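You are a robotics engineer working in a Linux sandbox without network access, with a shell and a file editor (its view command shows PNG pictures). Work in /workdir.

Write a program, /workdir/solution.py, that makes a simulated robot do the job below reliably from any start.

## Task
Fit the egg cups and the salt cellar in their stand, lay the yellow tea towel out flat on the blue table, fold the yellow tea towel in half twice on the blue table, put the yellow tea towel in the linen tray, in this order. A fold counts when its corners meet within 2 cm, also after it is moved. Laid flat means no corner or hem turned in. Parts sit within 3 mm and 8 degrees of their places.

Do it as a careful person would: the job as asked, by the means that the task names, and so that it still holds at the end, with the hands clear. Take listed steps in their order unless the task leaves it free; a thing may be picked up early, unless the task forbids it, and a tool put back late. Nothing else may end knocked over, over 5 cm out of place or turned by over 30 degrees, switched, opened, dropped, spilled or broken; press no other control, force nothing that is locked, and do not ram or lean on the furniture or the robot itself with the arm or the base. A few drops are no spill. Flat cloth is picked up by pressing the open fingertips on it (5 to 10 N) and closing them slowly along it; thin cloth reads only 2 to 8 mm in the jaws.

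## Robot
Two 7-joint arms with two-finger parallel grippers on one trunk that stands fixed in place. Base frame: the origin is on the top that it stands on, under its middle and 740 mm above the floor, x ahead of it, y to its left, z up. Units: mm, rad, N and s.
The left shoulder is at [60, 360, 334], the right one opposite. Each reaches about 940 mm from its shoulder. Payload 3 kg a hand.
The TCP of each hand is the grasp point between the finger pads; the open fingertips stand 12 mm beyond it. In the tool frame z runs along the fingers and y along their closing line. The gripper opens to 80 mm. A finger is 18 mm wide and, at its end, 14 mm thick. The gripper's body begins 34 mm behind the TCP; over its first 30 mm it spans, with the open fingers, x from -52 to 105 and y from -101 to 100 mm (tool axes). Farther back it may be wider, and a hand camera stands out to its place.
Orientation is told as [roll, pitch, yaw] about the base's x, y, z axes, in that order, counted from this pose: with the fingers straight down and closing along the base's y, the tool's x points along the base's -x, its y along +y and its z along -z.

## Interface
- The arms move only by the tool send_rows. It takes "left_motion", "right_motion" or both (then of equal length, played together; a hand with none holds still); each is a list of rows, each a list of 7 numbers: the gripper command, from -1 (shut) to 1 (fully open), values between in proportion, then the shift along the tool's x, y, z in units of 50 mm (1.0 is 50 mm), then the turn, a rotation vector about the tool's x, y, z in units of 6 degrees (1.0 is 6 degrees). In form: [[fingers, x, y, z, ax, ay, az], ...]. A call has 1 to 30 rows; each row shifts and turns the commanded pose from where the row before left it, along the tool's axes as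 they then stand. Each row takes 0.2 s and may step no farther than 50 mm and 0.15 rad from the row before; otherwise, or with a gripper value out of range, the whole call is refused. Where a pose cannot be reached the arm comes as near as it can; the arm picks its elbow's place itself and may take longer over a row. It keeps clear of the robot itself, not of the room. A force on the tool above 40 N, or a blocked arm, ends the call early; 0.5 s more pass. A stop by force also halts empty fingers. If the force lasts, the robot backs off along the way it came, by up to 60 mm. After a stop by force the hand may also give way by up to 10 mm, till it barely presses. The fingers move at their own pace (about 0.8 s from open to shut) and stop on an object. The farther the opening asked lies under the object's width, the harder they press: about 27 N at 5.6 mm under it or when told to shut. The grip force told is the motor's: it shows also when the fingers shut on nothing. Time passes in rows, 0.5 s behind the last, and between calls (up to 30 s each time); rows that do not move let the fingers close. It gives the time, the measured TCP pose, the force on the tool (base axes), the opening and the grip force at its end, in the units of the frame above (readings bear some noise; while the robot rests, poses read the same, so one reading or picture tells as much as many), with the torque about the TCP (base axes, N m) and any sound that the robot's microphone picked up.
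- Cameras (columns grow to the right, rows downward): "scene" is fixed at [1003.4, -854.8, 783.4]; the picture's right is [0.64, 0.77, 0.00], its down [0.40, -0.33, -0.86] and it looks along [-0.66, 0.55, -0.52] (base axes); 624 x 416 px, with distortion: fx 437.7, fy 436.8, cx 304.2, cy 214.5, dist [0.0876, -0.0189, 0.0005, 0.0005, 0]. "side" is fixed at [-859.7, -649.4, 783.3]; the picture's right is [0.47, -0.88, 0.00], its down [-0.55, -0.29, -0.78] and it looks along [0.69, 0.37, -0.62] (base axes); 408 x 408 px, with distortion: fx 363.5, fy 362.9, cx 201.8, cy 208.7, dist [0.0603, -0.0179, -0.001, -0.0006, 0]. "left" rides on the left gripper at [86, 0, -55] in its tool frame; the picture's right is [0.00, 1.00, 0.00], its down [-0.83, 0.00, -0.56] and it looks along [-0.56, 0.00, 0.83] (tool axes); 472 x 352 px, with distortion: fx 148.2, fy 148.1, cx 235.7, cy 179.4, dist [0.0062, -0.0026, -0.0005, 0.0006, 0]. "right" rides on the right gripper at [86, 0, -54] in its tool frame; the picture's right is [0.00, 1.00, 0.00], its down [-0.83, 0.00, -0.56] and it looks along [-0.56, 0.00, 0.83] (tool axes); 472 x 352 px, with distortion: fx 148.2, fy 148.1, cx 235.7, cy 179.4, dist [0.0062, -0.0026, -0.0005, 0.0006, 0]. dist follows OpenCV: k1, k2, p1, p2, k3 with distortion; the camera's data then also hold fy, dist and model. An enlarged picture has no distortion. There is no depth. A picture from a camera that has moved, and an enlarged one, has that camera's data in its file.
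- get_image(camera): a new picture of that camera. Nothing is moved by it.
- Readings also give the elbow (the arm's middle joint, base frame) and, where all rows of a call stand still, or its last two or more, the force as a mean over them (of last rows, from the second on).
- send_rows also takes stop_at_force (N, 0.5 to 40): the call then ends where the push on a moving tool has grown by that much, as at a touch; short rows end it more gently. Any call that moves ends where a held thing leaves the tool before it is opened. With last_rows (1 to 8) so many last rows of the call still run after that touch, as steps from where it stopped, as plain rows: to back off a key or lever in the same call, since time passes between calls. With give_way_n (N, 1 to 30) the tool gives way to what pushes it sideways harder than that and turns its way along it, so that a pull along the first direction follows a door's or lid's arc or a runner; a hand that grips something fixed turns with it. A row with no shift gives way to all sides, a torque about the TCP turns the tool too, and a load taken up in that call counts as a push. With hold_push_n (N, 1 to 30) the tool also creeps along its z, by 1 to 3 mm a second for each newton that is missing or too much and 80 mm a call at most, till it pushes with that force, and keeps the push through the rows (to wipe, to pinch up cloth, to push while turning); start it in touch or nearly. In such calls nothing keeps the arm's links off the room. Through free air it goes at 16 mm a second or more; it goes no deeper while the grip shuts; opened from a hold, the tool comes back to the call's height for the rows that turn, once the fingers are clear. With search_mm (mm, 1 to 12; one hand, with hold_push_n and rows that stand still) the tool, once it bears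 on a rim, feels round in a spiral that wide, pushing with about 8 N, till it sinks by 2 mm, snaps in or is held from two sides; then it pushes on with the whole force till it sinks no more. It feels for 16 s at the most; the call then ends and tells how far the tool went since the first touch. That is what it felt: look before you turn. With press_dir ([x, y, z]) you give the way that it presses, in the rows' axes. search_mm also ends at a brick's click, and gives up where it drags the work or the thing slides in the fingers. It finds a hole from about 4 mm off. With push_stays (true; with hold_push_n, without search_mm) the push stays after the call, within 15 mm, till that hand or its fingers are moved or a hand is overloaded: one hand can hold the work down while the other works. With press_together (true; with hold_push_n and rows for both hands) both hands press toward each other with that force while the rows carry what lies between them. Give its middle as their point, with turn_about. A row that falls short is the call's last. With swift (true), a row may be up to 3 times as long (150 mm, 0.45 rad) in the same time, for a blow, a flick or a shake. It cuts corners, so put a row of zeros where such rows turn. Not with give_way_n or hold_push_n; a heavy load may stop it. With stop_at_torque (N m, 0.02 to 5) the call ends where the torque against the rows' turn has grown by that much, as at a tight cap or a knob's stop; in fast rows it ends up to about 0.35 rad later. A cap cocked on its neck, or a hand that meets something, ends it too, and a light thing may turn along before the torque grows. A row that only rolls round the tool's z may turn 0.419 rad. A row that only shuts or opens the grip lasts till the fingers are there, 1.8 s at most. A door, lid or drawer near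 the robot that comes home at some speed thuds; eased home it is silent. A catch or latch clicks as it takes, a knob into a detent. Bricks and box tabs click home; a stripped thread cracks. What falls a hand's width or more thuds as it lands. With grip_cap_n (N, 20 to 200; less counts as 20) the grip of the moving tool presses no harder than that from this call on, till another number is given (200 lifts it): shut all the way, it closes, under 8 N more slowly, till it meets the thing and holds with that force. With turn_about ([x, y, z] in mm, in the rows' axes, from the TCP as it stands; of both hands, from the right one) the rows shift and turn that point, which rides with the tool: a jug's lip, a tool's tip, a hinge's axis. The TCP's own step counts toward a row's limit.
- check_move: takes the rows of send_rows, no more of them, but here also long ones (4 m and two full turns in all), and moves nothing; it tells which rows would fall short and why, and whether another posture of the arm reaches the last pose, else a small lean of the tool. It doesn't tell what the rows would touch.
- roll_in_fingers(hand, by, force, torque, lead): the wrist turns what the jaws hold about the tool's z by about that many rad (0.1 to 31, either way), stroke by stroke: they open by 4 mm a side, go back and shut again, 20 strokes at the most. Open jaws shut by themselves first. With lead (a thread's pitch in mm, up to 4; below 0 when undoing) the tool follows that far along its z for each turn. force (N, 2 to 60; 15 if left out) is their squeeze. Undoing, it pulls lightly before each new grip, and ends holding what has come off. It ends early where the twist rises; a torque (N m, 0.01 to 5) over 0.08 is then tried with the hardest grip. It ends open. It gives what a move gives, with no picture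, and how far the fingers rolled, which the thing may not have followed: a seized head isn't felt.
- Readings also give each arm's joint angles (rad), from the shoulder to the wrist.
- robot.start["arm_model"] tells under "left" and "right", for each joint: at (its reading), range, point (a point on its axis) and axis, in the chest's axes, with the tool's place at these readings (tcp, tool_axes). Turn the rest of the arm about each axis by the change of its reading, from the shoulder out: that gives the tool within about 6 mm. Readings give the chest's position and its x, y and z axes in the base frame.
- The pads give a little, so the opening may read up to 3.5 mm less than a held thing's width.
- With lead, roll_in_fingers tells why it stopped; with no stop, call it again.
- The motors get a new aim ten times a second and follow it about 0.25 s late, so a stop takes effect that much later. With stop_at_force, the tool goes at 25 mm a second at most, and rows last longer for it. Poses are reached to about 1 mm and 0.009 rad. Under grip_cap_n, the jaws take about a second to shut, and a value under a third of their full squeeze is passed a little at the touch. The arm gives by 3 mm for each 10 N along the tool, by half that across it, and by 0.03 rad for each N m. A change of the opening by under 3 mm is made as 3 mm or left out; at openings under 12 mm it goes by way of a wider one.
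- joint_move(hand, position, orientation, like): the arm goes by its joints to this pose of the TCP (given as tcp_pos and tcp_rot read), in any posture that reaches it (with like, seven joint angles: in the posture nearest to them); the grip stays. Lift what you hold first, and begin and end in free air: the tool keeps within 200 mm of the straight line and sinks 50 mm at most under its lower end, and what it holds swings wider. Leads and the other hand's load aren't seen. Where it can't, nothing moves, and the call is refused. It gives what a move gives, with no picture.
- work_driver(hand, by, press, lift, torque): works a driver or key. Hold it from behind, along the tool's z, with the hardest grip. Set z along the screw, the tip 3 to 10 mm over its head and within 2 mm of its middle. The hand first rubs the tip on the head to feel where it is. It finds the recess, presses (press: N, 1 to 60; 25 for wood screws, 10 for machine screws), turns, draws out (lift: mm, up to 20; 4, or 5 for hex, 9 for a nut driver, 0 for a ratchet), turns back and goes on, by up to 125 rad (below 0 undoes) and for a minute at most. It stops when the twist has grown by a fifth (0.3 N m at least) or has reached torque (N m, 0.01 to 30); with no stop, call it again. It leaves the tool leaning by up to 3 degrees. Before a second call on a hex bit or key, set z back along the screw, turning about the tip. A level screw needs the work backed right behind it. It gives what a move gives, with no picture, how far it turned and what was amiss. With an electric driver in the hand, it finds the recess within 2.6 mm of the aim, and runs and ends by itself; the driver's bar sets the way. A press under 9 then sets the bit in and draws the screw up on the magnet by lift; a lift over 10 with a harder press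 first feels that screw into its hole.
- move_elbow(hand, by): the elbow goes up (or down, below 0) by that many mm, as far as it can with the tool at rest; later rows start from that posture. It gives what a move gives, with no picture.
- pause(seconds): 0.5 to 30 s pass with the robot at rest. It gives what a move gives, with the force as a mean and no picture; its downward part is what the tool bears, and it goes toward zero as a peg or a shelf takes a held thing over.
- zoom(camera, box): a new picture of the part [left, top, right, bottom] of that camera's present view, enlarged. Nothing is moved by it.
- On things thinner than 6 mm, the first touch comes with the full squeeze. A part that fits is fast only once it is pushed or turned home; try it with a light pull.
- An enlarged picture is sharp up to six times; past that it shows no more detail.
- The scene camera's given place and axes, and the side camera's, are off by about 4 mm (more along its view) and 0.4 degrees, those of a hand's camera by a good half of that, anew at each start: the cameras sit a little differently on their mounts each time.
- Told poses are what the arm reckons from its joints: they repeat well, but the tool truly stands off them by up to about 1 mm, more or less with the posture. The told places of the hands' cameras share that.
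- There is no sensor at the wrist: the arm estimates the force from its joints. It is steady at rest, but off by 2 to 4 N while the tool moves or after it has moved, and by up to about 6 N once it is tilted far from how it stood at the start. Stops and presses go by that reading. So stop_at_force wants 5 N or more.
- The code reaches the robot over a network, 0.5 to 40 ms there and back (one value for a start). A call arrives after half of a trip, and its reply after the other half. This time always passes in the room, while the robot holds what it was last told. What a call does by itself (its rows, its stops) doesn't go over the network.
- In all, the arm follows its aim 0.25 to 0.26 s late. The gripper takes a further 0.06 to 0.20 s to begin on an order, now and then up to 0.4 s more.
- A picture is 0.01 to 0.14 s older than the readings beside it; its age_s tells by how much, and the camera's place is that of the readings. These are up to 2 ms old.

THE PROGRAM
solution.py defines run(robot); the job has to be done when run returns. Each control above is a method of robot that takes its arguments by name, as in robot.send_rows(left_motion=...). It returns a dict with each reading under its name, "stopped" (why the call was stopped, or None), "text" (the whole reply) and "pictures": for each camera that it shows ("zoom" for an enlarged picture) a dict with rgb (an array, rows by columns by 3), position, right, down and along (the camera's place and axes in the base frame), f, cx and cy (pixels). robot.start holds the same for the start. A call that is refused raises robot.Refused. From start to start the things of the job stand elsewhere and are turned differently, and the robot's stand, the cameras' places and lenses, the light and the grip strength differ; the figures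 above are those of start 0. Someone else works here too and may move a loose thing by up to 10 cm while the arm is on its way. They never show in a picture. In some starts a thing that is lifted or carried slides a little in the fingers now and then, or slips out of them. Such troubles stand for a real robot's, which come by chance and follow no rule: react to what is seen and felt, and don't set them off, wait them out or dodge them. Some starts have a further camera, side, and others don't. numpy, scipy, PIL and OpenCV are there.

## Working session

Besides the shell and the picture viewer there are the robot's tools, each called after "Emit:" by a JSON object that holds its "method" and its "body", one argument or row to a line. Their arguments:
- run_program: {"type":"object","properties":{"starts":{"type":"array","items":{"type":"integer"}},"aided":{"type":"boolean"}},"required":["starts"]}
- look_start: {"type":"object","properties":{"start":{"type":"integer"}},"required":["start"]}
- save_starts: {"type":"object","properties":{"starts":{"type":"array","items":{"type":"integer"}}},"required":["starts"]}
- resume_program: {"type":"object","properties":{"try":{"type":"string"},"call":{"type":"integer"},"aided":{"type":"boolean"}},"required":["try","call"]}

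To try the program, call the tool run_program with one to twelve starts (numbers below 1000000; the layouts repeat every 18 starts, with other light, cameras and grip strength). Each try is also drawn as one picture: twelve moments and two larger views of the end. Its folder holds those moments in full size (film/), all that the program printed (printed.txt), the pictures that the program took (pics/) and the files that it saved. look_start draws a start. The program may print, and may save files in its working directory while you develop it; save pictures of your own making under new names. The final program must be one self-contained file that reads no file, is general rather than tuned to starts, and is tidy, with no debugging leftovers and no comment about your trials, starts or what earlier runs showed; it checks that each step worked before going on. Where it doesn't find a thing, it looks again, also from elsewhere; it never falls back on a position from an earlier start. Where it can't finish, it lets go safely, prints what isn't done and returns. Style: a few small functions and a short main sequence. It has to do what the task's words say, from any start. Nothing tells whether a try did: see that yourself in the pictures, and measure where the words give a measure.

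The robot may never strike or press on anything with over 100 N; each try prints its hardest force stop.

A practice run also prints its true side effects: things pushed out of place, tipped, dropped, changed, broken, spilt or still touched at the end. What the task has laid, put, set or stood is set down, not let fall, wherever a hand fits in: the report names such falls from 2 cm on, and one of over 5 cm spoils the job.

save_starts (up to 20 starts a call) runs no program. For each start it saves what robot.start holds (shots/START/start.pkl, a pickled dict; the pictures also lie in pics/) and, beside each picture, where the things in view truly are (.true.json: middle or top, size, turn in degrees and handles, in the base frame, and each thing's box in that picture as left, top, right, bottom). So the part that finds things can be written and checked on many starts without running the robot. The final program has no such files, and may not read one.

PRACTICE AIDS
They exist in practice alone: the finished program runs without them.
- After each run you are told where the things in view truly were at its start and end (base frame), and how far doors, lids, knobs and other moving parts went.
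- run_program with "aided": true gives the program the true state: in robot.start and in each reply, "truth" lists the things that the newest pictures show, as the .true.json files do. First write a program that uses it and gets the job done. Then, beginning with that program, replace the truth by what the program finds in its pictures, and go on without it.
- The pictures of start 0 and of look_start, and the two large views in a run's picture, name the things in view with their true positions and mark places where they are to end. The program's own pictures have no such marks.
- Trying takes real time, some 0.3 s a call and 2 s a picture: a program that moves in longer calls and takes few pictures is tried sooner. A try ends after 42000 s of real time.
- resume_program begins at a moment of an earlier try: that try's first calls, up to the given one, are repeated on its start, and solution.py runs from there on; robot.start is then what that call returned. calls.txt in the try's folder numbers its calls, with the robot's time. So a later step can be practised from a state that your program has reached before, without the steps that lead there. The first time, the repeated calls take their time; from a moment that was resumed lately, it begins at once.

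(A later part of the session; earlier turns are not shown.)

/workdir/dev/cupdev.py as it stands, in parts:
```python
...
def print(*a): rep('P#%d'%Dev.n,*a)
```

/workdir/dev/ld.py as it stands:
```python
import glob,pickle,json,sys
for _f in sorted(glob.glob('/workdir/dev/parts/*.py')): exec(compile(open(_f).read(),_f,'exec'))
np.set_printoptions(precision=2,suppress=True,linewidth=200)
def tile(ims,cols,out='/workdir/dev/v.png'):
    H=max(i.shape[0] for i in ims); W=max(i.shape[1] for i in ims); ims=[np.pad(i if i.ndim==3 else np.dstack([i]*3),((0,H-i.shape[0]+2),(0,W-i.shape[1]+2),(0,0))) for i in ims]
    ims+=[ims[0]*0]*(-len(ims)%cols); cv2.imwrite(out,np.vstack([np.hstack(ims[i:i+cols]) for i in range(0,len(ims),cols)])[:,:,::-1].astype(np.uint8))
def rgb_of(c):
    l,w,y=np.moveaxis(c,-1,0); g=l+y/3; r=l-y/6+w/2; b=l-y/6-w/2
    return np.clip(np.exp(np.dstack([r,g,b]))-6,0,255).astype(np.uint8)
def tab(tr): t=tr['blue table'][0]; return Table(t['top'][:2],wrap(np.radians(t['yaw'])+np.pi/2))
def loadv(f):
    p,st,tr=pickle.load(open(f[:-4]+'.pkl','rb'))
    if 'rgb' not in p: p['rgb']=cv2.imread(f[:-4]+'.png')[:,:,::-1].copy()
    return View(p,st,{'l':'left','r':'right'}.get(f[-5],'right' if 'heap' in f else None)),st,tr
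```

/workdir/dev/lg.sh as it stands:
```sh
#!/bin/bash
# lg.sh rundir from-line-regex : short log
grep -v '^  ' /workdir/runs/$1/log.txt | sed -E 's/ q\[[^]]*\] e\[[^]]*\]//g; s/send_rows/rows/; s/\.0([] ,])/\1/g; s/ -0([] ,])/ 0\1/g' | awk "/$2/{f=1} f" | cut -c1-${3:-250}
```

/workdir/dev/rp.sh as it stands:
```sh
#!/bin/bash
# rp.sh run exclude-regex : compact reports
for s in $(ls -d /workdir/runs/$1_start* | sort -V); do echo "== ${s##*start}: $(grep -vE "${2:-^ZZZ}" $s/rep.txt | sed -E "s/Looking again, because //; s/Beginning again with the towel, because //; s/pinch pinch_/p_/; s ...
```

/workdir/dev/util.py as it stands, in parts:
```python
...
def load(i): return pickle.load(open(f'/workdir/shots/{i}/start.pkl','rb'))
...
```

```bash
cd /workdir/runs; python3 - <<'E'
import glob,pickle
seen=0
for f in sorted(glob.glob('046_start*/s*.pkl')):
    p,st,tr=pickle.load(open(f,'rb'))
    ks=[k for k in st if 'reach' in k]
    if ks:
        print(f,[(k,st[k]) for k in ks]); seen+=1
        if seen<3: print(st['text'][:1500])
E
grep -l "reach" 046_start*/log.txt 046_start*/calls.txt 046_start*/printed.txt; grep -n "reach" 046_start143/log.txt | head
```

```text
046_start130/s39__l.pkl [('left hand out of reach, approached as far as the arm can', 'row 1')]
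t: 167.5
left_tcp_pos: [404.5, 205.4, 300.1]
left_tcp_rot: [0.002, -0.004, -1.564]
left_wrist_force: [-0.2, 2.5, -0.9]
left_wrist_torque: [-0.36, 0.19, -0.05]
left_width: 20.0
left_grip_force: 0.1
left_joint angles: [0.319, -0.494, 0.099, 2.651, 0.059, 0.981, -1.189]
left_elbow: [-16.0, 377.1, 651.0]
left hand out of reach, approached as far as the arm can: row 1
right_tcp_pos: [404.5, -224.2, 300.2]
right_tcp_rot: [0.0, 0.002, 1.571]
right_wrist_force: [0.1, -1.3, -2.9]
right_wrist_torque: [0.08, 0.13, -0.09]
right_width: 34.3
right_grip_force: 0.0
right_joint angles: [0.384, -0.515, -0.009, 2.669, -0.007, 0.988, -1.19]
right_elbow: [-17.1, -391.8, 650.0]
chest position: [0.1, 0.1, 333.9]
chest axes: [[1.0, 0.0, 0.0], [0.0, 1.0, 0.0], [0.0, 0.0, 1.0]]
046_start130/s40__r.pkl [('left hand out of reach, approached as far as the arm can', 'row 1')]
t: 167.5
left_tcp_pos: [404.5, 205.4, 300.1]
left_tcp_rot: [0.002, -0.004, -1.564]
left_wrist_force: [-0.2, 2.5, -0.9]
left_wrist_torque: [-0.36, 0.19, -0.05]
left_width: 20.0
left_grip_force: 0.1
left_joint angles: [0.319, -0.494, 0.099, 2.651, 0.059, 0.981, -1.189]
left_elbow: [-16.0, 377.1, 651.0]
left hand out of reach, approached as far as the arm can: row 1
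right_tcp_pos: [404.5, -224.2, 300.2]
right_tcp_rot: [0.0, 0.002, 1.571]
right_wrist_force: [0.1, -1.3, -2.9]
right_wrist_torque: [0.08, 0.13, -0.09]
right_width: 34.3
right_grip_force: 0.0
right_joint angles: [0.384, -0.515, -0.009, 2.669, -0.007, 0.988, -1.19]
right_elbow: [-17.1, -391.8, 650.0]
chest position: [0.1, 0.1, 333.9]
chest axes: [[1.0, 0.0, 0.0], [0.0, 1.0, 0.0], [0.0, 0.0, 1.0]]
046_start130/s48_flatten_l.pkl [('right hand out of reach, approached as far as the arm can', 'row 1')]
046_start130/s49_flatten_r.pkl [('right hand out of reach, approached as far as the arm can', 'row 1')]
046_start130/s50_pinch_corners_l.pkl [('right hand out of reach, approached as far as the arm can', 'row 1')]
046_start130/s51_pinch_corners_r.pkl [('right hand out of reach, approached as far as the arm can', 'row 1')]
046_start130/s54_pinch_corners_l.pkl [('left hand out of reach, approached as far as the arm can', 'row 1')]
046_start130/s55_pinch_corners_r.pkl [('left hand out of reach, approached as far as the arm can', 'row 1')]
046_start130/s56_pinch_corners_l.pkl [('left hand out of reach, approached as far as the arm can', 'row 1')]
046_start130/s57_pinch_corners_r.pkl [('left hand out of reach, approached as far as the arm can', 'row 1')]
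046_start130/s65_flatten_l.pkl [('right hand out of reach, approached as far as the arm can', 'row 1')]
046_start130/s66_flatten_r.pkl [('right hand out of reach, approached as far as the arm can', 'row 1')]
046_start137/s40__l.pkl [('left hand out of reach, approached as far as the arm can', 'row 1')]
046_start137/s41__r.pkl [('left hand out of reach, approached as far as the arm can', 'row 1')]
046_start137/s48__l.pkl [('left hand out of reach, approached as far as the arm can', 'row 1')]
046_start137/s49__r.pkl [('left hand out of reach, approached as far as the arm can', 'row 1')]
046_start139/s39__l.pkl [('left hand out of reach, approached as far as the arm can', 'row 1')]
046_start139/s40__r.pkl [('left hand out of reach, approached as far as the arm can', 'row 1')]
046_start139/s50__l.pkl [('left hand out of reach, approached as far as the arm can', 'row 1')]
046_start139/s51__r.pkl [('left hand out of reach, approached as far as the arm can', 'row 1')]
046_start142/s37__l.pkl [('left hand out of reach, approached as far as the arm can', 'row 1')]
046_start142/s38__r.pkl [('left hand out of reach, approached as far as the arm can', 'row 1')]
046_start142/s40__l.pkl [('right hand out of reach, approached as far as the arm can', 'row 1')]
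046_start142/s41__r.pkl [('right hand out of reach, approached as far as the arm can', 'row 1')]
046_start142/s42_hold_corners_r.pkl [('right hand out of reach, approached as far as the arm can', 'row 1')]
046_start142/s44_hold_long_edge_r.pkl [('right hand out of reach, approached as far as the arm can', 'row 1')]
046_start142/s45_flatten_l.pkl [('left hand out of reach, approached as far as the arm can', 'row 1')]
046_start142/s46_flatten_r.pkl [('left hand out of reach, approached as far as the arm can', 'row 1')]
046_start142/s49__l.pkl [('left hand out of reach, approached as far as the arm can', 'row 1')]
046_start142/s50__r.pkl [('left hand out of reach, approached as far as the arm can', 'row 1')]
046_start143/s44__l.pkl [('left hand out of reach, approached as far as the arm can', 'row 1')]
046_start143/s45__r.pkl [('left hand out of reach, approached as far as the arm can', 'row 1')]
046_start143/s61_flatten_l.pkl [('right hand out of reach, approached as far as the arm can', 'row 1')]
046_start143/s62_flatten_r.pkl [('right hand out of reach, approached as far as the arm can', 'row 1')]
046_start143/s63_flat_s.pkl [('right hand out of reach, approached as far as the arm can', 'row 1')]
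046_start143/s64_check_cameras_l.pkl [('right hand out of reach, approached as far as the arm can', 'row 1')]
046_start143/s65_check_cameras_r.pkl [('right hand out of reach, approached as far as the arm can', 'row 1')]
046_start143/s70_fold_once_l.pkl [('right hand out of reach, approached as far as the arm can', 'row 1')]
046_start143/s71_fold_once_r.pkl [('right hand out of reach, approached as far as the arm can', 'row 1')]
046_start126/log.txt
046_start127/log.txt
046_start128/log.txt
046_start129/log.txt
046_start130/log.txt
046_start131/log.txt
046_start137/log.txt
046_start139/log.txt
046_start140/log.txt
046_start141/log.txt
046_start142/log.txt
046_start143/log.txt
14:>> choose_reaches
54:>> choose_reaches
73:>> choose_reaches
118:>> choose_reaches
134:>> choose_reaches
177:>> choose_reaches
218:>> choose_reaches
234:>> choose_reaches
```

```bash
cd /workdir/dev; ./lg.sh 046_start143 'REP FOLD1' 230 | head -60
```

```text
REP FOLD1 [14,6,352,349,358,343]
[[396,-155,-16],[399,197,-15],[398,203,-14],[401,-146,-6]]
>> fold_again
>> grip_edge
>> travel
#338 joint_mov t 550.4 r [386.3 24.8 126.6 89.9 -45.8 -0.1] F[0,2,1] w22.4/0.1 
#339 rows t 551.9 r [417.5 25.1 52.8 90 -45.7 0.1] F[0,3,2] w80.1/0.2 
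#340 rows t 554 r [365.2 25.4 -0.5 90 -45.7 0.1] F[-1,1,1] w80.1/0 
#341 rows t 556.1 r [365 25.2 42.6 90 -45.7 0.1] F[-1,0,1] w80.1/0.1 
#342 rows t 558.5 r [392.6 25.5 17.2 90.1 -46.1 0.1] F[-3,3,9] w2.7/37.6 
#343 rows t 561.4 l [168.6 42 206.5 -6.5 0 0.1] F[-1,2,1] w21.9/0 
#344 rows t 562.2 l [168.6 42 206.5 -6.6 0 0.1] F[-1,1,1] w21.9/0 
#345 rows t 562.9 l [168.6 42 206.5 -6.6 0 0.1] F[-1,2,1] w21.9/0.1 
REP FOLD2 [12,6,346,345,352,339] [[1,-176,-3],[-1,170,-3],[-1,176,-2],[1,-169,7]]
REP P#345 Beginning again with the towel, because a hand cannot get to its place
>> drop_towel
#346 rows t 565.5 l [168.7 42.4 254.3 -6.6 0 0.1] F[0,1,-1] w21.9/0 r [392.3 24.3 204.6 89.9 -15.4 0.1] F[-2,1,1] w2.7/36.7 
#347 rows t 568 r [343.6 25.5 22.1 90 -15.4 0.3] F[-2,0,5] w2.7/36.9 stopped in row 9 (right hand): the force on the tool passed its limit at 66 N (the reading
REP !66 N  #347 drop_towel
#348 rows t 569.3 l [168.7 42.3 254.2 -6.6 0 0.1] F[0,1,-1] w40.0/0 r [343.4 26 25.4 90 -15 0.3] F[-2,2,7] w39.3/0.2 
#349 rows t 571.1 l [168.7 42.3 254.1 -6.6 0 0.1] F[-1,1,-1] w40.0/0 r [343.2 25.2 160.7 90 -15.4 0.3] F[1,2,0] w39.8/0.4 
>> empty_tray
>> towel_in_tray
>> travel
#350 joint_mov t 573.6 r [438.9 -248.8 222.9 25.6 -11.6 -1] F[-1,1,1] w39.8/0.1 
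#351 joint_mov t 576 r [-31.7 -850.6 459.3 -120.3 0.1 -0.1] F[1,1,0] w39.8/0 
>> see_tray
>> travel
#352 joint_mov t 580.3 l [178.2 534.4 349.7 -89.8 0.1 -0.1] F[1,-1,-1] w40.0/0 
#353 s72_see_tray_l
tray [178,534,0] err [3.1,-3,-0]
REP intray 0 0
>> slide_tray
>> see_tray
>> travel
#354 joint_mov t 581.1 l [178.3 534.3 349.8 -89.8 0.2 -0.1] F[1,-2,0] w40.0/0 
#355 s73_see_tray_l
tray [178,534,0] err [3.3,-2.9,-0]
REP tray #355 [175,537,0]
>> survey
>> travel
#356 joint_mov t 585.3 r [190.1 -115.7 299.9 -270 0.2 0] F[0,2,-1] w39.8/0.1 
#357 rows t 586.8 l [188.2 314.5 299.6 -90.2 0.1 0.2] F[0,2,-1] w40.0/0 r [190.6 -114.8 299.8 90.1 -0.2 0.1] F[0,2,-1] w39.8/0.1 
#358 move_elbo t 587.7 l [188.2 314.3 299.2 -90.1 -0.2 -0.1] F[0,2,0] w40.0/0 
>> travel
#359 joint_mov t 589 l [190.1 314.6 299.8 -90.1 -0.2 0] F[-1,0,0] w40.0/0.1 
#360 s74__l
#361 s75__r
>> travel
#362 joint_mov t 590.5 l [129.5 380.2 400 -90.2 0 -0.2] F[2,-1,-1] w40.0/0.1 
>> fetch_towel
>> travel
#363 joint_mov t 594.5 r [19.7 -830.3 329.9 -75.1 0.1 0] F[2,1,1] w39.8/0 
#364 s76_fetch_towel_r
REP P#364 Beginning again with the towel, because the towel is not to be seen
>> drop_towel
#365 rows t 595.3 l [130 379.8 399.7 -90.1 -0.2 -0.1] F[2,0,-1] w40.0/0.1 r [19.9 -830.2 329.9 -75.1 0.1 -0.1] F[2,1,1] w39.8/0 
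#366 rows t 596 l [130 379.8 399.7 -90.1 -0.2 -0.1] F[2,-1,-1] w40.0/0 r [20 -830.2 329.9 -75.1 0.1 -0.1] F[2,1,1] w39.8/0.1 
#367 rows t 596.8 l [130 379.8 399.7 -90.1 -0.2 -0.1] F[2,-1,-1] w40.0/0 r [19.9 -830.2 329.9 -75.1 0.1 -0.1] F[2,1,1] w39.8/0 
>> slide_tray
```

```bash
cd /workdir/dev; for r in 047_start115 046_start137 046_start143; do echo == $r; grep -B3 '^REP pinch' ../runs/$r/log.txt | grep -E '^#' | sed -E 's/ q\[[^]]*\] e\[[^]]*\]//g; s/send_rows t [0-9.]+//; s/\[[-0-9. ]+ ([-0-9.]+) [-0-9.]+ [-0-9.]+ [-0-9.]+\]/z\1/g; s/F\[[-0-9]+,[-0-9]+,([-0-9]+)\]/F\1/g' | cut -c1-110 | head -36; done
```

```text
== 047_start115
== 046_start137
#147  r z16.9 F-1 w56.3/0.1 
#148  r z13.4 F5 w2.8/22.1 
#149  r z50.9 F-1 w2.8/22.8 
#169  l z15.1 F2 w50.0/0.1 
#170  l z14.0 F4 w3.1/3.7 
#171  l z52.9 F-1 w2.8/3.2 
#180  r z15.4 F-1 w49.3/0.1 
#181  r z13.2 F5 w2.4/3.3 
#182  r z50.6 F-1 w2.1/2.2 
== 046_start143
#154  r z17.1 F1 w56.3/0.0 
#155  r z12.3 F4 w3.2/10.8 
#156  r z50.5 F1 w3.2/10.8 
#174  l z15.2 F1 w50.0/0.0 
#175  l z13.7 F5 w3.2/5.7 
#176  l z51.7 F-1 w3.1/4.6 
#186  r z15.7 F0 w50.0/0.1 
#187  r z13.8 F5 w2.7/9.9 
#188  r z50.7 F0 w2.7/9.4 
#204  l z15.8 F0 w50.0/0.1 
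#205  l z13.7 F5 w2.7/37.0 
#206  l z51.7 F-2 w2.6/37.5 
#216  r z15.6 F0 w43.7/0.0 
#217  r z14.0 F21 w0.0/28.5 
#218  r z52.7 F-1 w0.0/28.4 
#226  r z14.6 F0 w44.0/0.1 
#227  r z13.9 F5 w2.7/7.3 
#228  r z52.8 F0 w2.7/7.8 
#248  l z15.4 F2 w49.6/0.0 r z14.9 F0 w50.0/0.1 
#249  l z13.9 F5 w0.9/0.8 r z14.1 F5 w0.0/28.5 
#250  l z52.1 F-2 w0.7/0.0 r z52.3 F0 w0.0/28.8 
#259  l z14.3 F6 w51.3/0.0 r z14.5 F2 w51.9/0.1 
#260  l z13.8 F6 w0.0/29.2 r z13.8 F5 w2.6/5.8 
#261  l z51.6 F-2 w0.0/28.6 r z50.3 F-1 w2.6/6.4 
#272  l z13.9 F2 w54.1/0.1 r z16.0 F1 w53.6/0.1 
#273  l z13.5 F5 w3.1/37.5 r z14.0 F5 w2.7/7.8 
#274  l z51.6 F-2 w3.1/36.6 r z51.1 F0 w2.7/9.0 
#295  l z15.8 F28 w19.4/0.0 r z15.6 F12 w20.6/0.1 stopped in row 6 (left hand): the force on the tool passed i
#296  l z55.7 F-2 w1.9/37.7 r z55.4 F-2 w2.4/36.8 
#324  l z14.1 F2 w58.0/0.2 r z14.5 F2 w57.5/0.0 
#325  l z13.9 F5 w3.1/5.7 r z14.2 F5 w2.6/37.2 
#326  l z52.7 F-2 w2.9/5.0 r z50.9 F-2 w2.4/36.7 
```

```bash
cd /workdir/dev; cat ../runs/047_start115/rep.txt | cut -c1-200; cat e31.py; cat resume.py; ./lg.sh 047_start115 '#' 200 | head -30
```

```text
slow 7 n 7 [[14.0,11.4,5.7],[13.1,8.9,5.9]]  [[2.6,5.6,4.5],[2.6,5.7,5.2]] [[2.6,6.5],[2.6,5.1]] [5.7,5.1]
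!50 N  #29 
fast 7 n 12 [[13.9,10.9,4.9],[13.0,9.6,12.4]]  [[2.3,9.5,6.1],[2.3,31.1,2.4]] [[2.3,10.1],[2.3,31.1]] [9.8,30.8]
slow 4 n 5 [[14.1,12.1,5.2],[13.3,12.9,1.2]]  [[2.3,30.2,4.2],[2.6,4.9,2.7]] [[2.0,31.4],[2.6,4.7]] [31.3,4.8]
slow 10 n 8 [[13.7,7.8,9.4],[13.0,9.1,25.2]]  [[4.3,10.1,9.3],[3.0,3.7,2.1]] [[3.0,6.0],[3.0,3.8]] [5.7,4.0]
mid 7 n 6 [[14.0,12.2,8.0],[13.1,10.3,7.3]]  [[2.3,30.7,5.1],[2.3,31.7,6.0]] [[2.3,30.8],[2.3,31.4]] [31.6,30.7]
early 7 n 7 [[13.9,10.2,8.7],[12.8,9.7,7.4]]  [[2.3,10.3,7.2],[2.3,8.2,6.1]] [[2.3,10.1],[2.3,8.0]] [10.1,7.8]
fast 4 n 7 [[14.0,11.3,5.7],[12.9,11.1,5.3]]  [[2.6,8.1,4.8],[2.6,6.7,4.3]] [[2.6,7.6],[2.6,6.8]] [7.8,6.6]
fast 10 n 8 [[13.8,8.5,9.7],[12.6,7.9,9.6]]  [[4.6,6.5,8.5],[2.6,31.6,9.4]] [[2.6,30.7],[2.6,31.7]] [30.9,30.7]
sv #150 0.8 top 31 [438,329,482,319] A0.82 [497,297,472,298] mis31 tip21 err [14,20,25,15]
def press(rig, hands, force):
    free = {h: rig.force(h)[2] for h in hands}
    for i in range(14):
        missing = {h: force - rig.force(h)[2] + free[h] for h in hands}
        log('missing',missing)
        if max(missing.values()) < 1.0: break
        rig.move({h: [shifted(rig.aim[h], dz=-np.clip(0.3 * missing[h], -0.5, 1.2))] for h in hands})
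    return i
def trial(rig,T,spots,opening,force,mode):
    poses={}
    for h,(pt,way) in spots.items():
        yaw=wrap(angle_of(way)+np.pi/2,rig.aim[h][3]-T.angle,np.pi); poses[h]=T.pose(h,np.array(pt,float),15,yaw); poses[h][2]=tip_drop(poses[h])+5; rig.opening[h]=opening
    rig.go({h:[shifted(p,dz=60)] for h,p in poses.items()}); rig.go({h:[shifted(p,dz=12)] for h,p in poses.items()},step=20.); rig.move({h:[p] for h,p in poses.items()},step=3.)
    n=press(rig,list(spots),force); z=[(round(rig.measured(h)[2],1),round(rig.aim[h][2],1),rig.force(h)[2]) for h in spots]
    W={'slow':[*np.linspace(opening,12,int(opening/4)-2),0,0],'fast':[0,0],'mid':[*np.linspace(opening,12,4)[1:],0,0],'early':[*np.linspace(opening,20,int(opening/4)-4),0,0]}[mode]
    why=rig.jaws(dict.fromkeys(poses,W)); a=[(rig.width(h),rig.state[h+'_grip_force'],rig.force(h)[2]) for h in spots]
    rig.rise(poses,35); b=[(rig.width(h),rig.state[h+'_grip_force']) for h in spots]
    rig.move({h:[rig.aim[h]]*3 for h in spots},grip_cap_n=30.); c=[rig.state[h+'_grip_force'] for h in spots]; rig.move({h:[rig.aim[h]] for h in spots},grip_cap_n=200.)
    rep(mode,force,'n',n,F1(z),(why or '')[:60],F1(a),F1(b),F1(c))
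    rig.shift(poses,dz=-22,step=12.); rig.grip(poses,opening); rig.shift(poses,dz=40)
@guarded
def run(robot):
    rig,T=resumed(robot); Y=np.array([0.,1.]); X=np.array([1.,0.])
    for k,(force,mode) in enumerate([(7,'slow'),(7,'fast'),(4,'slow'),(10,'slow'),(7,'mid'),(7,'early'),(4,'fast'),(10,'fast')]):
        x=60+(k%4)*75; dy=(200,130)[k//4]
        trial(rig,T,{'left':((x,100+dy),X if k<4 else X),'right':((x,100-dy),X)},50.,force,mode)
    survey(rig,T)
def variant():
    try:
        f='/workdir/dev/var.txt'; v=open(f).read().split('\n'); open(f,'w').write('\n'.join(v[1:])); rep('VAR',v[0]); return eval('dict(%s)'%v[0])
    except Exception as e: rep('novar',repr(e)); return {}
def resumed(robot):
    rig=Rig(robot); L=START%18
    T=Dev.table=Table((210,-100),0) if L in(2,4,6,8,11,13,16,17) else Table((290,134),-np.pi/4) if L in(0,5,7,15) else Table((290,205),-np.pi/4)
    P=robot.start.setdefault('pictures',{})
    for c in('scene','left','right'):
        if c not in P: P[c]=rig.call('get_image',camera=c)['pictures'][c]
    r=true_tray(T); T.tray=(r[:2],r[2]); T.stand=true_stand(); rig.opening={h:0. if rig.state[h+'_grip_force']>5 else rig.width(h) for h in HANDS}
    return rig,T
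#1 s01__s
#2 s02__l
#3 s03__r
#4 rows t 505.8 l [59 300.2 76.6 -90 -0.1 0.1] F[2,-1,0] w49.8/0.1 r [59.6 -100.3 77.9 90 -0.1 -0.1] F[0,0,1] w49.5/0 
#5 rows t 506.9 l [59.3 300.5 29.2 -90 -0.1 0.1] F[3,-1,-1] w49.8/0.1 r [59.4 -100.3 29.6 90 -0.2 -0.1] F[-2,-1,-1] w49.5/0 
#6 rows t 508.3 l [59.2 300 17.6 -90 -0.2 0.1] F[2,-1,0] w49.8/0.1 r [60.1 -100.3 17.6 90 -0.2 0] F[0,-2,-2] w49.5/0 
missing {'left': np.float64(7.0), 'right': np.float64(7.000000000000001)}
#7 rows t 509 l [59.1 300.7 16.1 -90 -0.2 0.1] F[2,-1,-1] w49.8/0 r [60.2 -100.2 16.7 90 -0.2 0] F[0,-2,-2] w49.5/0 
missing {'left': np.float64(7.3), 'right': np.float64(7.2)}
#8 rows t 509.8 l [59.3 300.4 15 -90 -0.1 0.1] F[2,-1,0] w49.8/0.1 r [59 -100.3 15.4 90 -0.2 0] F[0,-2,-1] w49.5/0.1 
missing {'left': np.float64(6.8), 'right': np.float64(6.3)}
#9 rows t 510.5 l [59 300.1 14.2 -90 -0.2 0.1] F[2,-1,1] w49.8/0.1 r [59.5 -99.8 13.5 90 -0.2 0] F[0,-2,-1] w49.5/0 
missing {'left': np.float64(5.8999999999999995), 'right': np.float64(6.0)}
#10 rows t 511.3 l [59 300.2 14.1 -90 -0.2 0.1] F[1,-1,3] w49.8/0 r [59.5 -99.7 13.2 90 -0.2 0] F[0,-2,0] w49.5/0.1 
missing {'left': np.float64(3.4), 'right': np.float64(5.0)}
#11 rows t 512 l [59.2 300.3 14 -90 -0.2 0.2] F[0,0,8] w49.8/0.4 r [59.5 -99.7 13.2 90 -0.2 0] F[0,-1,2] w49.5/0 
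missing {'left': np.float64(-0.9999999999999997), 'right': np.float64(3.1000000000000005)}
#12 rows t 512.7 l [59.2 300.3 14 -90 -0.2 0.1] F[0,0,6] w49.8/0.2 r [59.4 -99.7 13.3 90 -0.2 0] F[-1,0,1] w49.5/0 
missing {'left': np.float64(0.19999999999999962), 'right': np.float64(4.6000000000000005)}
#13 rows t 513.5 l [59.3 300.2 14 -90 -0.2 0.1] F[0,0,6] w49.8/0.1 r [59.2 -99.5 13.1 90 -0.2 0.1] F[0,-1,6] w49.5/0.1 
missing {'left': np.float64(0.8999999999999998), 'right': np.float64(-0.7000000000000004)}
#14 rows t 522.7 l [59.7 300.8 14.2 -90 -0.2 0.2] F[1,-1,4] w2.6/5.6 r [59.9 -99.5 13.1 90 -0.3 -0.2] F[-1,0,5] w2.6/5.7 
#15 rows t 523.8 l [58.9 299.6 46.3 -90 -0.2 0.1] F[1,-1,-2] w2.6/6.5 r [60 -100.8 44.5 90 -0.3 -0.4] F[0,0,-1] w2.6/5.1 
#16 rows t 525 l [59.3 299.5 46.5 -90 -0.3 0.1] F[1,0,-2] w2.6/5.7 r [60 -100.6 44.3 90 -0.3 -0.4] F[0,0,-1] w2.6/5.1 
#17 rows t 525.7 l [59.3 299.5 46.5 -90 -0.2 0.1] F[1,0,-2] w2.6/5.5 r [60 -100.6 44.4 90 -0.3 -0.4] F[0,0,-1] w2.6/5.8 
REP slow 7 n 7 [[14,11.4,5.7],[13.1,8.9,5.9]]  [[2.6,5.6,4.5],[2.6,5.7,5.2]] [[2.6,6.5],[2.6,5.1]] [5.7,5.1]
#18 rows t 526.9 l [59.4 300.1 24.8 -90 -0.3 0.2] F[2,0,0] w2.6/5.8 r [60 -99.9 22.9 90 -0.1 0] F[-1,-1,0] w2.6/5.2 
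#19 rows t 528 l [59.3 300 24.8 -90 -0.3 0.2] F[2,0,0] w50.5/0.1 r [60 -99.8 22.9 90 -0.1 0] F[-1,-1,0] w50.2/0.1 
#20 rows t 528.9 l [58.9 300.2 64.8 -90 -0.2 0.2] F[2,-1,-1] w50.5/0.1 r [59.6 -100.8 62.4 90 -0.1 0] F[-2,0,-1] w50.2/0 
#21 rows t 530.6 l [134.1 299.8 77 -90 -0.2 0.1] F[3,-1,-1] w50.5/0 r [134.3 -100.1 77.3 90 -0.1 -0.1] F[0,-1,0] w50.2/0.1 
```

```bash
cd /workdir/dev; ./rp.sh 046 '^seat|^set_down|^survey|^tray|^intray|^pinch|^!|^cam|^P#.*Looking' 85 | cut -c1-1100
```

```text
== 126: sv #180 0.34 top 62 [344,70,385,107] A0.34 [135,369,172,394]  tip17 err [104,75,23,16;span 585;span 422;P#234 the hands do not hold the long edge of the towel;sv #250 0.27 top 47 [258,96,414,270] A0.28 [482,66,504,108]  tip39 err [66,23,39,76];span 585;span 465;sv #312 0.9 top 26 [489,321,504,305] A0.95 [460,339,506,334] mis26 tip16 err [24,13,1;sv #324 0.89 top 25 [493,317,495,306] A0.93 [467,336,501,327] mis24 tip17 err [21,15,;span 496;sv #343 0.97 top 9 [516,347,487,345] A0.96 [513,324,512,326] mis14 tip4 err [5,27,28,;span 496;sv #363 0.96 top 13 [503,325,505,346] A1.01 [498,357,514,340] mis6 tip12 err [8,9,12,;mid err [3.8,-9.0] [-9.2,2.5];sv #385 0.91 top 32 [492,334,454,349] A0.97 [486,359,471,345] mis18 tip10 err [7,7,13;FOLD1 [492,454,334,349,590,575];P#385 the towel cannot be picked up by its middle;P#401 The job is not done: the towel is not folded and in the tray;END #405 0.6 top 25 [332,335,272,342] [332,272,335,342,446,459] t 693;
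== 127: P#217 the tray cannot be brought to its place;P#267 the tray cannot be brought to its place;P#290 The job is not done: the towel is not folded and in the tray;END #294 0.22 top 81 [255,119,125,201] [255,125,119,201,209,148] t 491;
== 128: P#143 The job is not done: not all the parts sit in their stand;END #147 0.25 top 76 [232,112,210,273] [232,210,112,273,286,138] t 204;
== 129: sv #243 0.28 top 48 [452,106,392,121] A0.25 [69,428,129,425]  tip17 err [74,27,100,16;P#255 the towel is not to be seen;sv #271 0.18 top 71 [235,109,162,17] A0.19 [277,167,279,66]  tip29 err [56,171,22,52];P#284 the towel is not to be seen;P#302 The job is not done: the towel is not folded and in the tray;END #306 0.2 top 60 [18,147,108,55] [18,108,147,55,53,144] t 514;
== 130: sv #163 0.39 top 46 [361,85,361,101] A0.37 [137,403,175,412]  tip32 err [154,32,142,5;span 579;span 482;sv #237 0.9 top 25 [502,307,508,304] A0.94 [493,325,511,325] mis13 tip14 err [10,20,1;sv #251 0.88 top 17 [497,295,510,304] A0.92 [503,320,507,315] mis18 tip17 err [5,21,1;sv #266 0.86 top 21 [493,285,513,294] A0.91 [506,316,500,310] mis21 tip17 err [10,24,;sv #279 0.84 top 29 [489,277,509,291] A0.88 [503,316,489,289] mis31 tip21 err [14,23,;sv #293 0.83 top 30 [493,244,508,293] A0.87 [499,318,512,276] mis41 tip15 err [12,25,;P#293 the corners of the towel cannot be picked up;sv #307 0.83 top 30 [493,244,508,293] A0.87 [500,318,512,276] mis41 tip15 err [12,25,;span 585;span 484;sv #372 0.96 top 13 [510,350,504,331] A1.01 [505,337,516,352] mis8 tip9 err [7,15,3,1;span 496;sv #394 0.98 top 12 [494,345,513,350] A0.99 [517,336,511,340] mis9 tip4 err [4,23,7,1;sv #408 0.99 top 12 [499,346,514,350] A1.01 [518,336,515,346] mis9 tip3 err [5,22,3,1;sv #422 0.98 top 15 [502,347,512,345] A1.01 [515,338,519,349] mis8 tip3 err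 [3,19,2,0;sv #436 0.99 top 15 [503,347,513,344] A1.02 [515,3
== 131: P#199 the tray cannot be brought to its place;P#249 the tray cannot be brought to its place;P#263 The job is not done: the towel is not folded and in the tray;END #267 0.27 top 67 [301,125,106,215] [301,106,125,215,200,187] t 401;
== 137: sv #164 0.37 top 70 [325,65,358,136] A0.35 [139,353,194,343]  tip28 err [57,58,135,68;P#186 the towel slipped out of the fingers;sv #202 0.17 top 72 [250,229,67,61] A0.16 [244,141,240,85]  tip29 err [102,18,34,67];P#206 stopped in row 3 (left hand): the force on the tool passed its limit at 74 N (t;P#223 The job is not done: the towel is not folded and in the tray;END #227 0.18 top 67 [270,224,69,47] [270,69,224,47,288,56] t 356;
== 139: sv #165 0.34 top 66 [350,70,376,106] A0.33 [127,399,132,404]  tip50 err [100,61,85,6];span 474;span 495;sv #204 0.72 top 22 [514,159,464,352] A0.75 [540,334,509,178]  tip23 err [13,14,23,16;P#204 the towel does not lie flat;sv #226 0.72 top 22 [514,159,464,352] A0.75 [540,335,509,178]  tip23 err [12,15,23,16;span 585;P#280 the towel slipped out of the fingers;P#332 The job is not done: the tray cannot be brought to its place;END #336 0.19 top 62 [238,65,195,93] [238,195,65,93,247,182] t 523;
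== 140: P#198 the tray cannot be brought to its place;P#248 the tray cannot be brought to its place;P#262 The job is not done: the towel is not folded and in the tray;END #266 0.27 top 75 [276,110,129,189] [276,129,110,189,217,174] t 382;
== 141: P#184 the tray cannot be brought to its place;P#234 the tray cannot be brought to its place;P#248 The job is not done: the towel is not folded and in the tray;END #252 0.25 top 68 [251,128,125,194] [251,125,128,194,218,136] t 382;
== 142: sv #166 0.26 top 67 [300,122,324,142] A0.29 [156,290,176,340]  tip28 err [65,41,14,26;span 585;span 496;sv #235 0.27 top 27 [241,169,398,328] A0.24 [55,346,182,360]  tip23 err [24,24,58,53];P#235 the towel does not lie flat;sv #249 0.27 top 27 [241,169,398,328] A0.24 [55,346,182,360]  tip23 err [24,23,59,53];P#253 stopped in row 3 (left hand): the force on the tool passed its limit at 40 N (t;P#278 The job is not done: the towel is not folded and in the tray;END #282 0.2 top 30 [290,188,379,324] [290,379,188,324,453,168] t 432;
== 143: sv #169 0.34 top 59 [391,96,365,103] A0.32 [88,416,128,416]  tip37 err [103,48,38,15];span 585;span 460;sv #244 0.92 top 25 [504,351,458,319] A0.94 [474,344,503,343] mis17 tip14 err [19,17,;sv #255 0.9 top 25 [501,343,458,310] A0.92 [475,314,502,336] mis24 tip21 err [20,18,6;sv #268 0.9 top 26 [497,344,460,315] A0.92 [477,315,502,340] mis21 tip21 err [20,15,6;span 461;sv #287 0.94 top 27 [494,310,505,345] A0.93 [507,319,508,316] mis21 tip19 err [5,33,2;span 496;sv #311 0.99 top 11 [511,346,506,352] A1.02 [511,354,513,340] mis6 tip7 err [3,7,4,6];mid err [-3.9,1.4] [-3.1,-3.6];sv #337 0.49 top 9 [14,352,6,349] A0.45 [358,219,358,216]  tip5 err [245,26,25,241];FOLD1 [14,6,352,349,358,343];FOLD2 [12,6,346,345,352,339] [[1,-176,-3],[-1,170,-3],[-1,176,-2],[1,-169,7]];P#345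 a hand cannot get to its place;P#364 the towel is not to be seen;P#379 The job is not done: the towel is not folded and in the tray;END #383 0.32 top -696 [70,255,53,332] [70,53,255,332,305,283] t 622;
```

```bash
cd /workdir/dev; python3 tv.py 5 2.2 046:126:312-363 046:130:237,372-422 046:143:244,287,311 046:139:204 046:142:235; ls -la v.png
```

```text
14
-rw-r--r-- 1 agent agent 1498489 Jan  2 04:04 v.png
```

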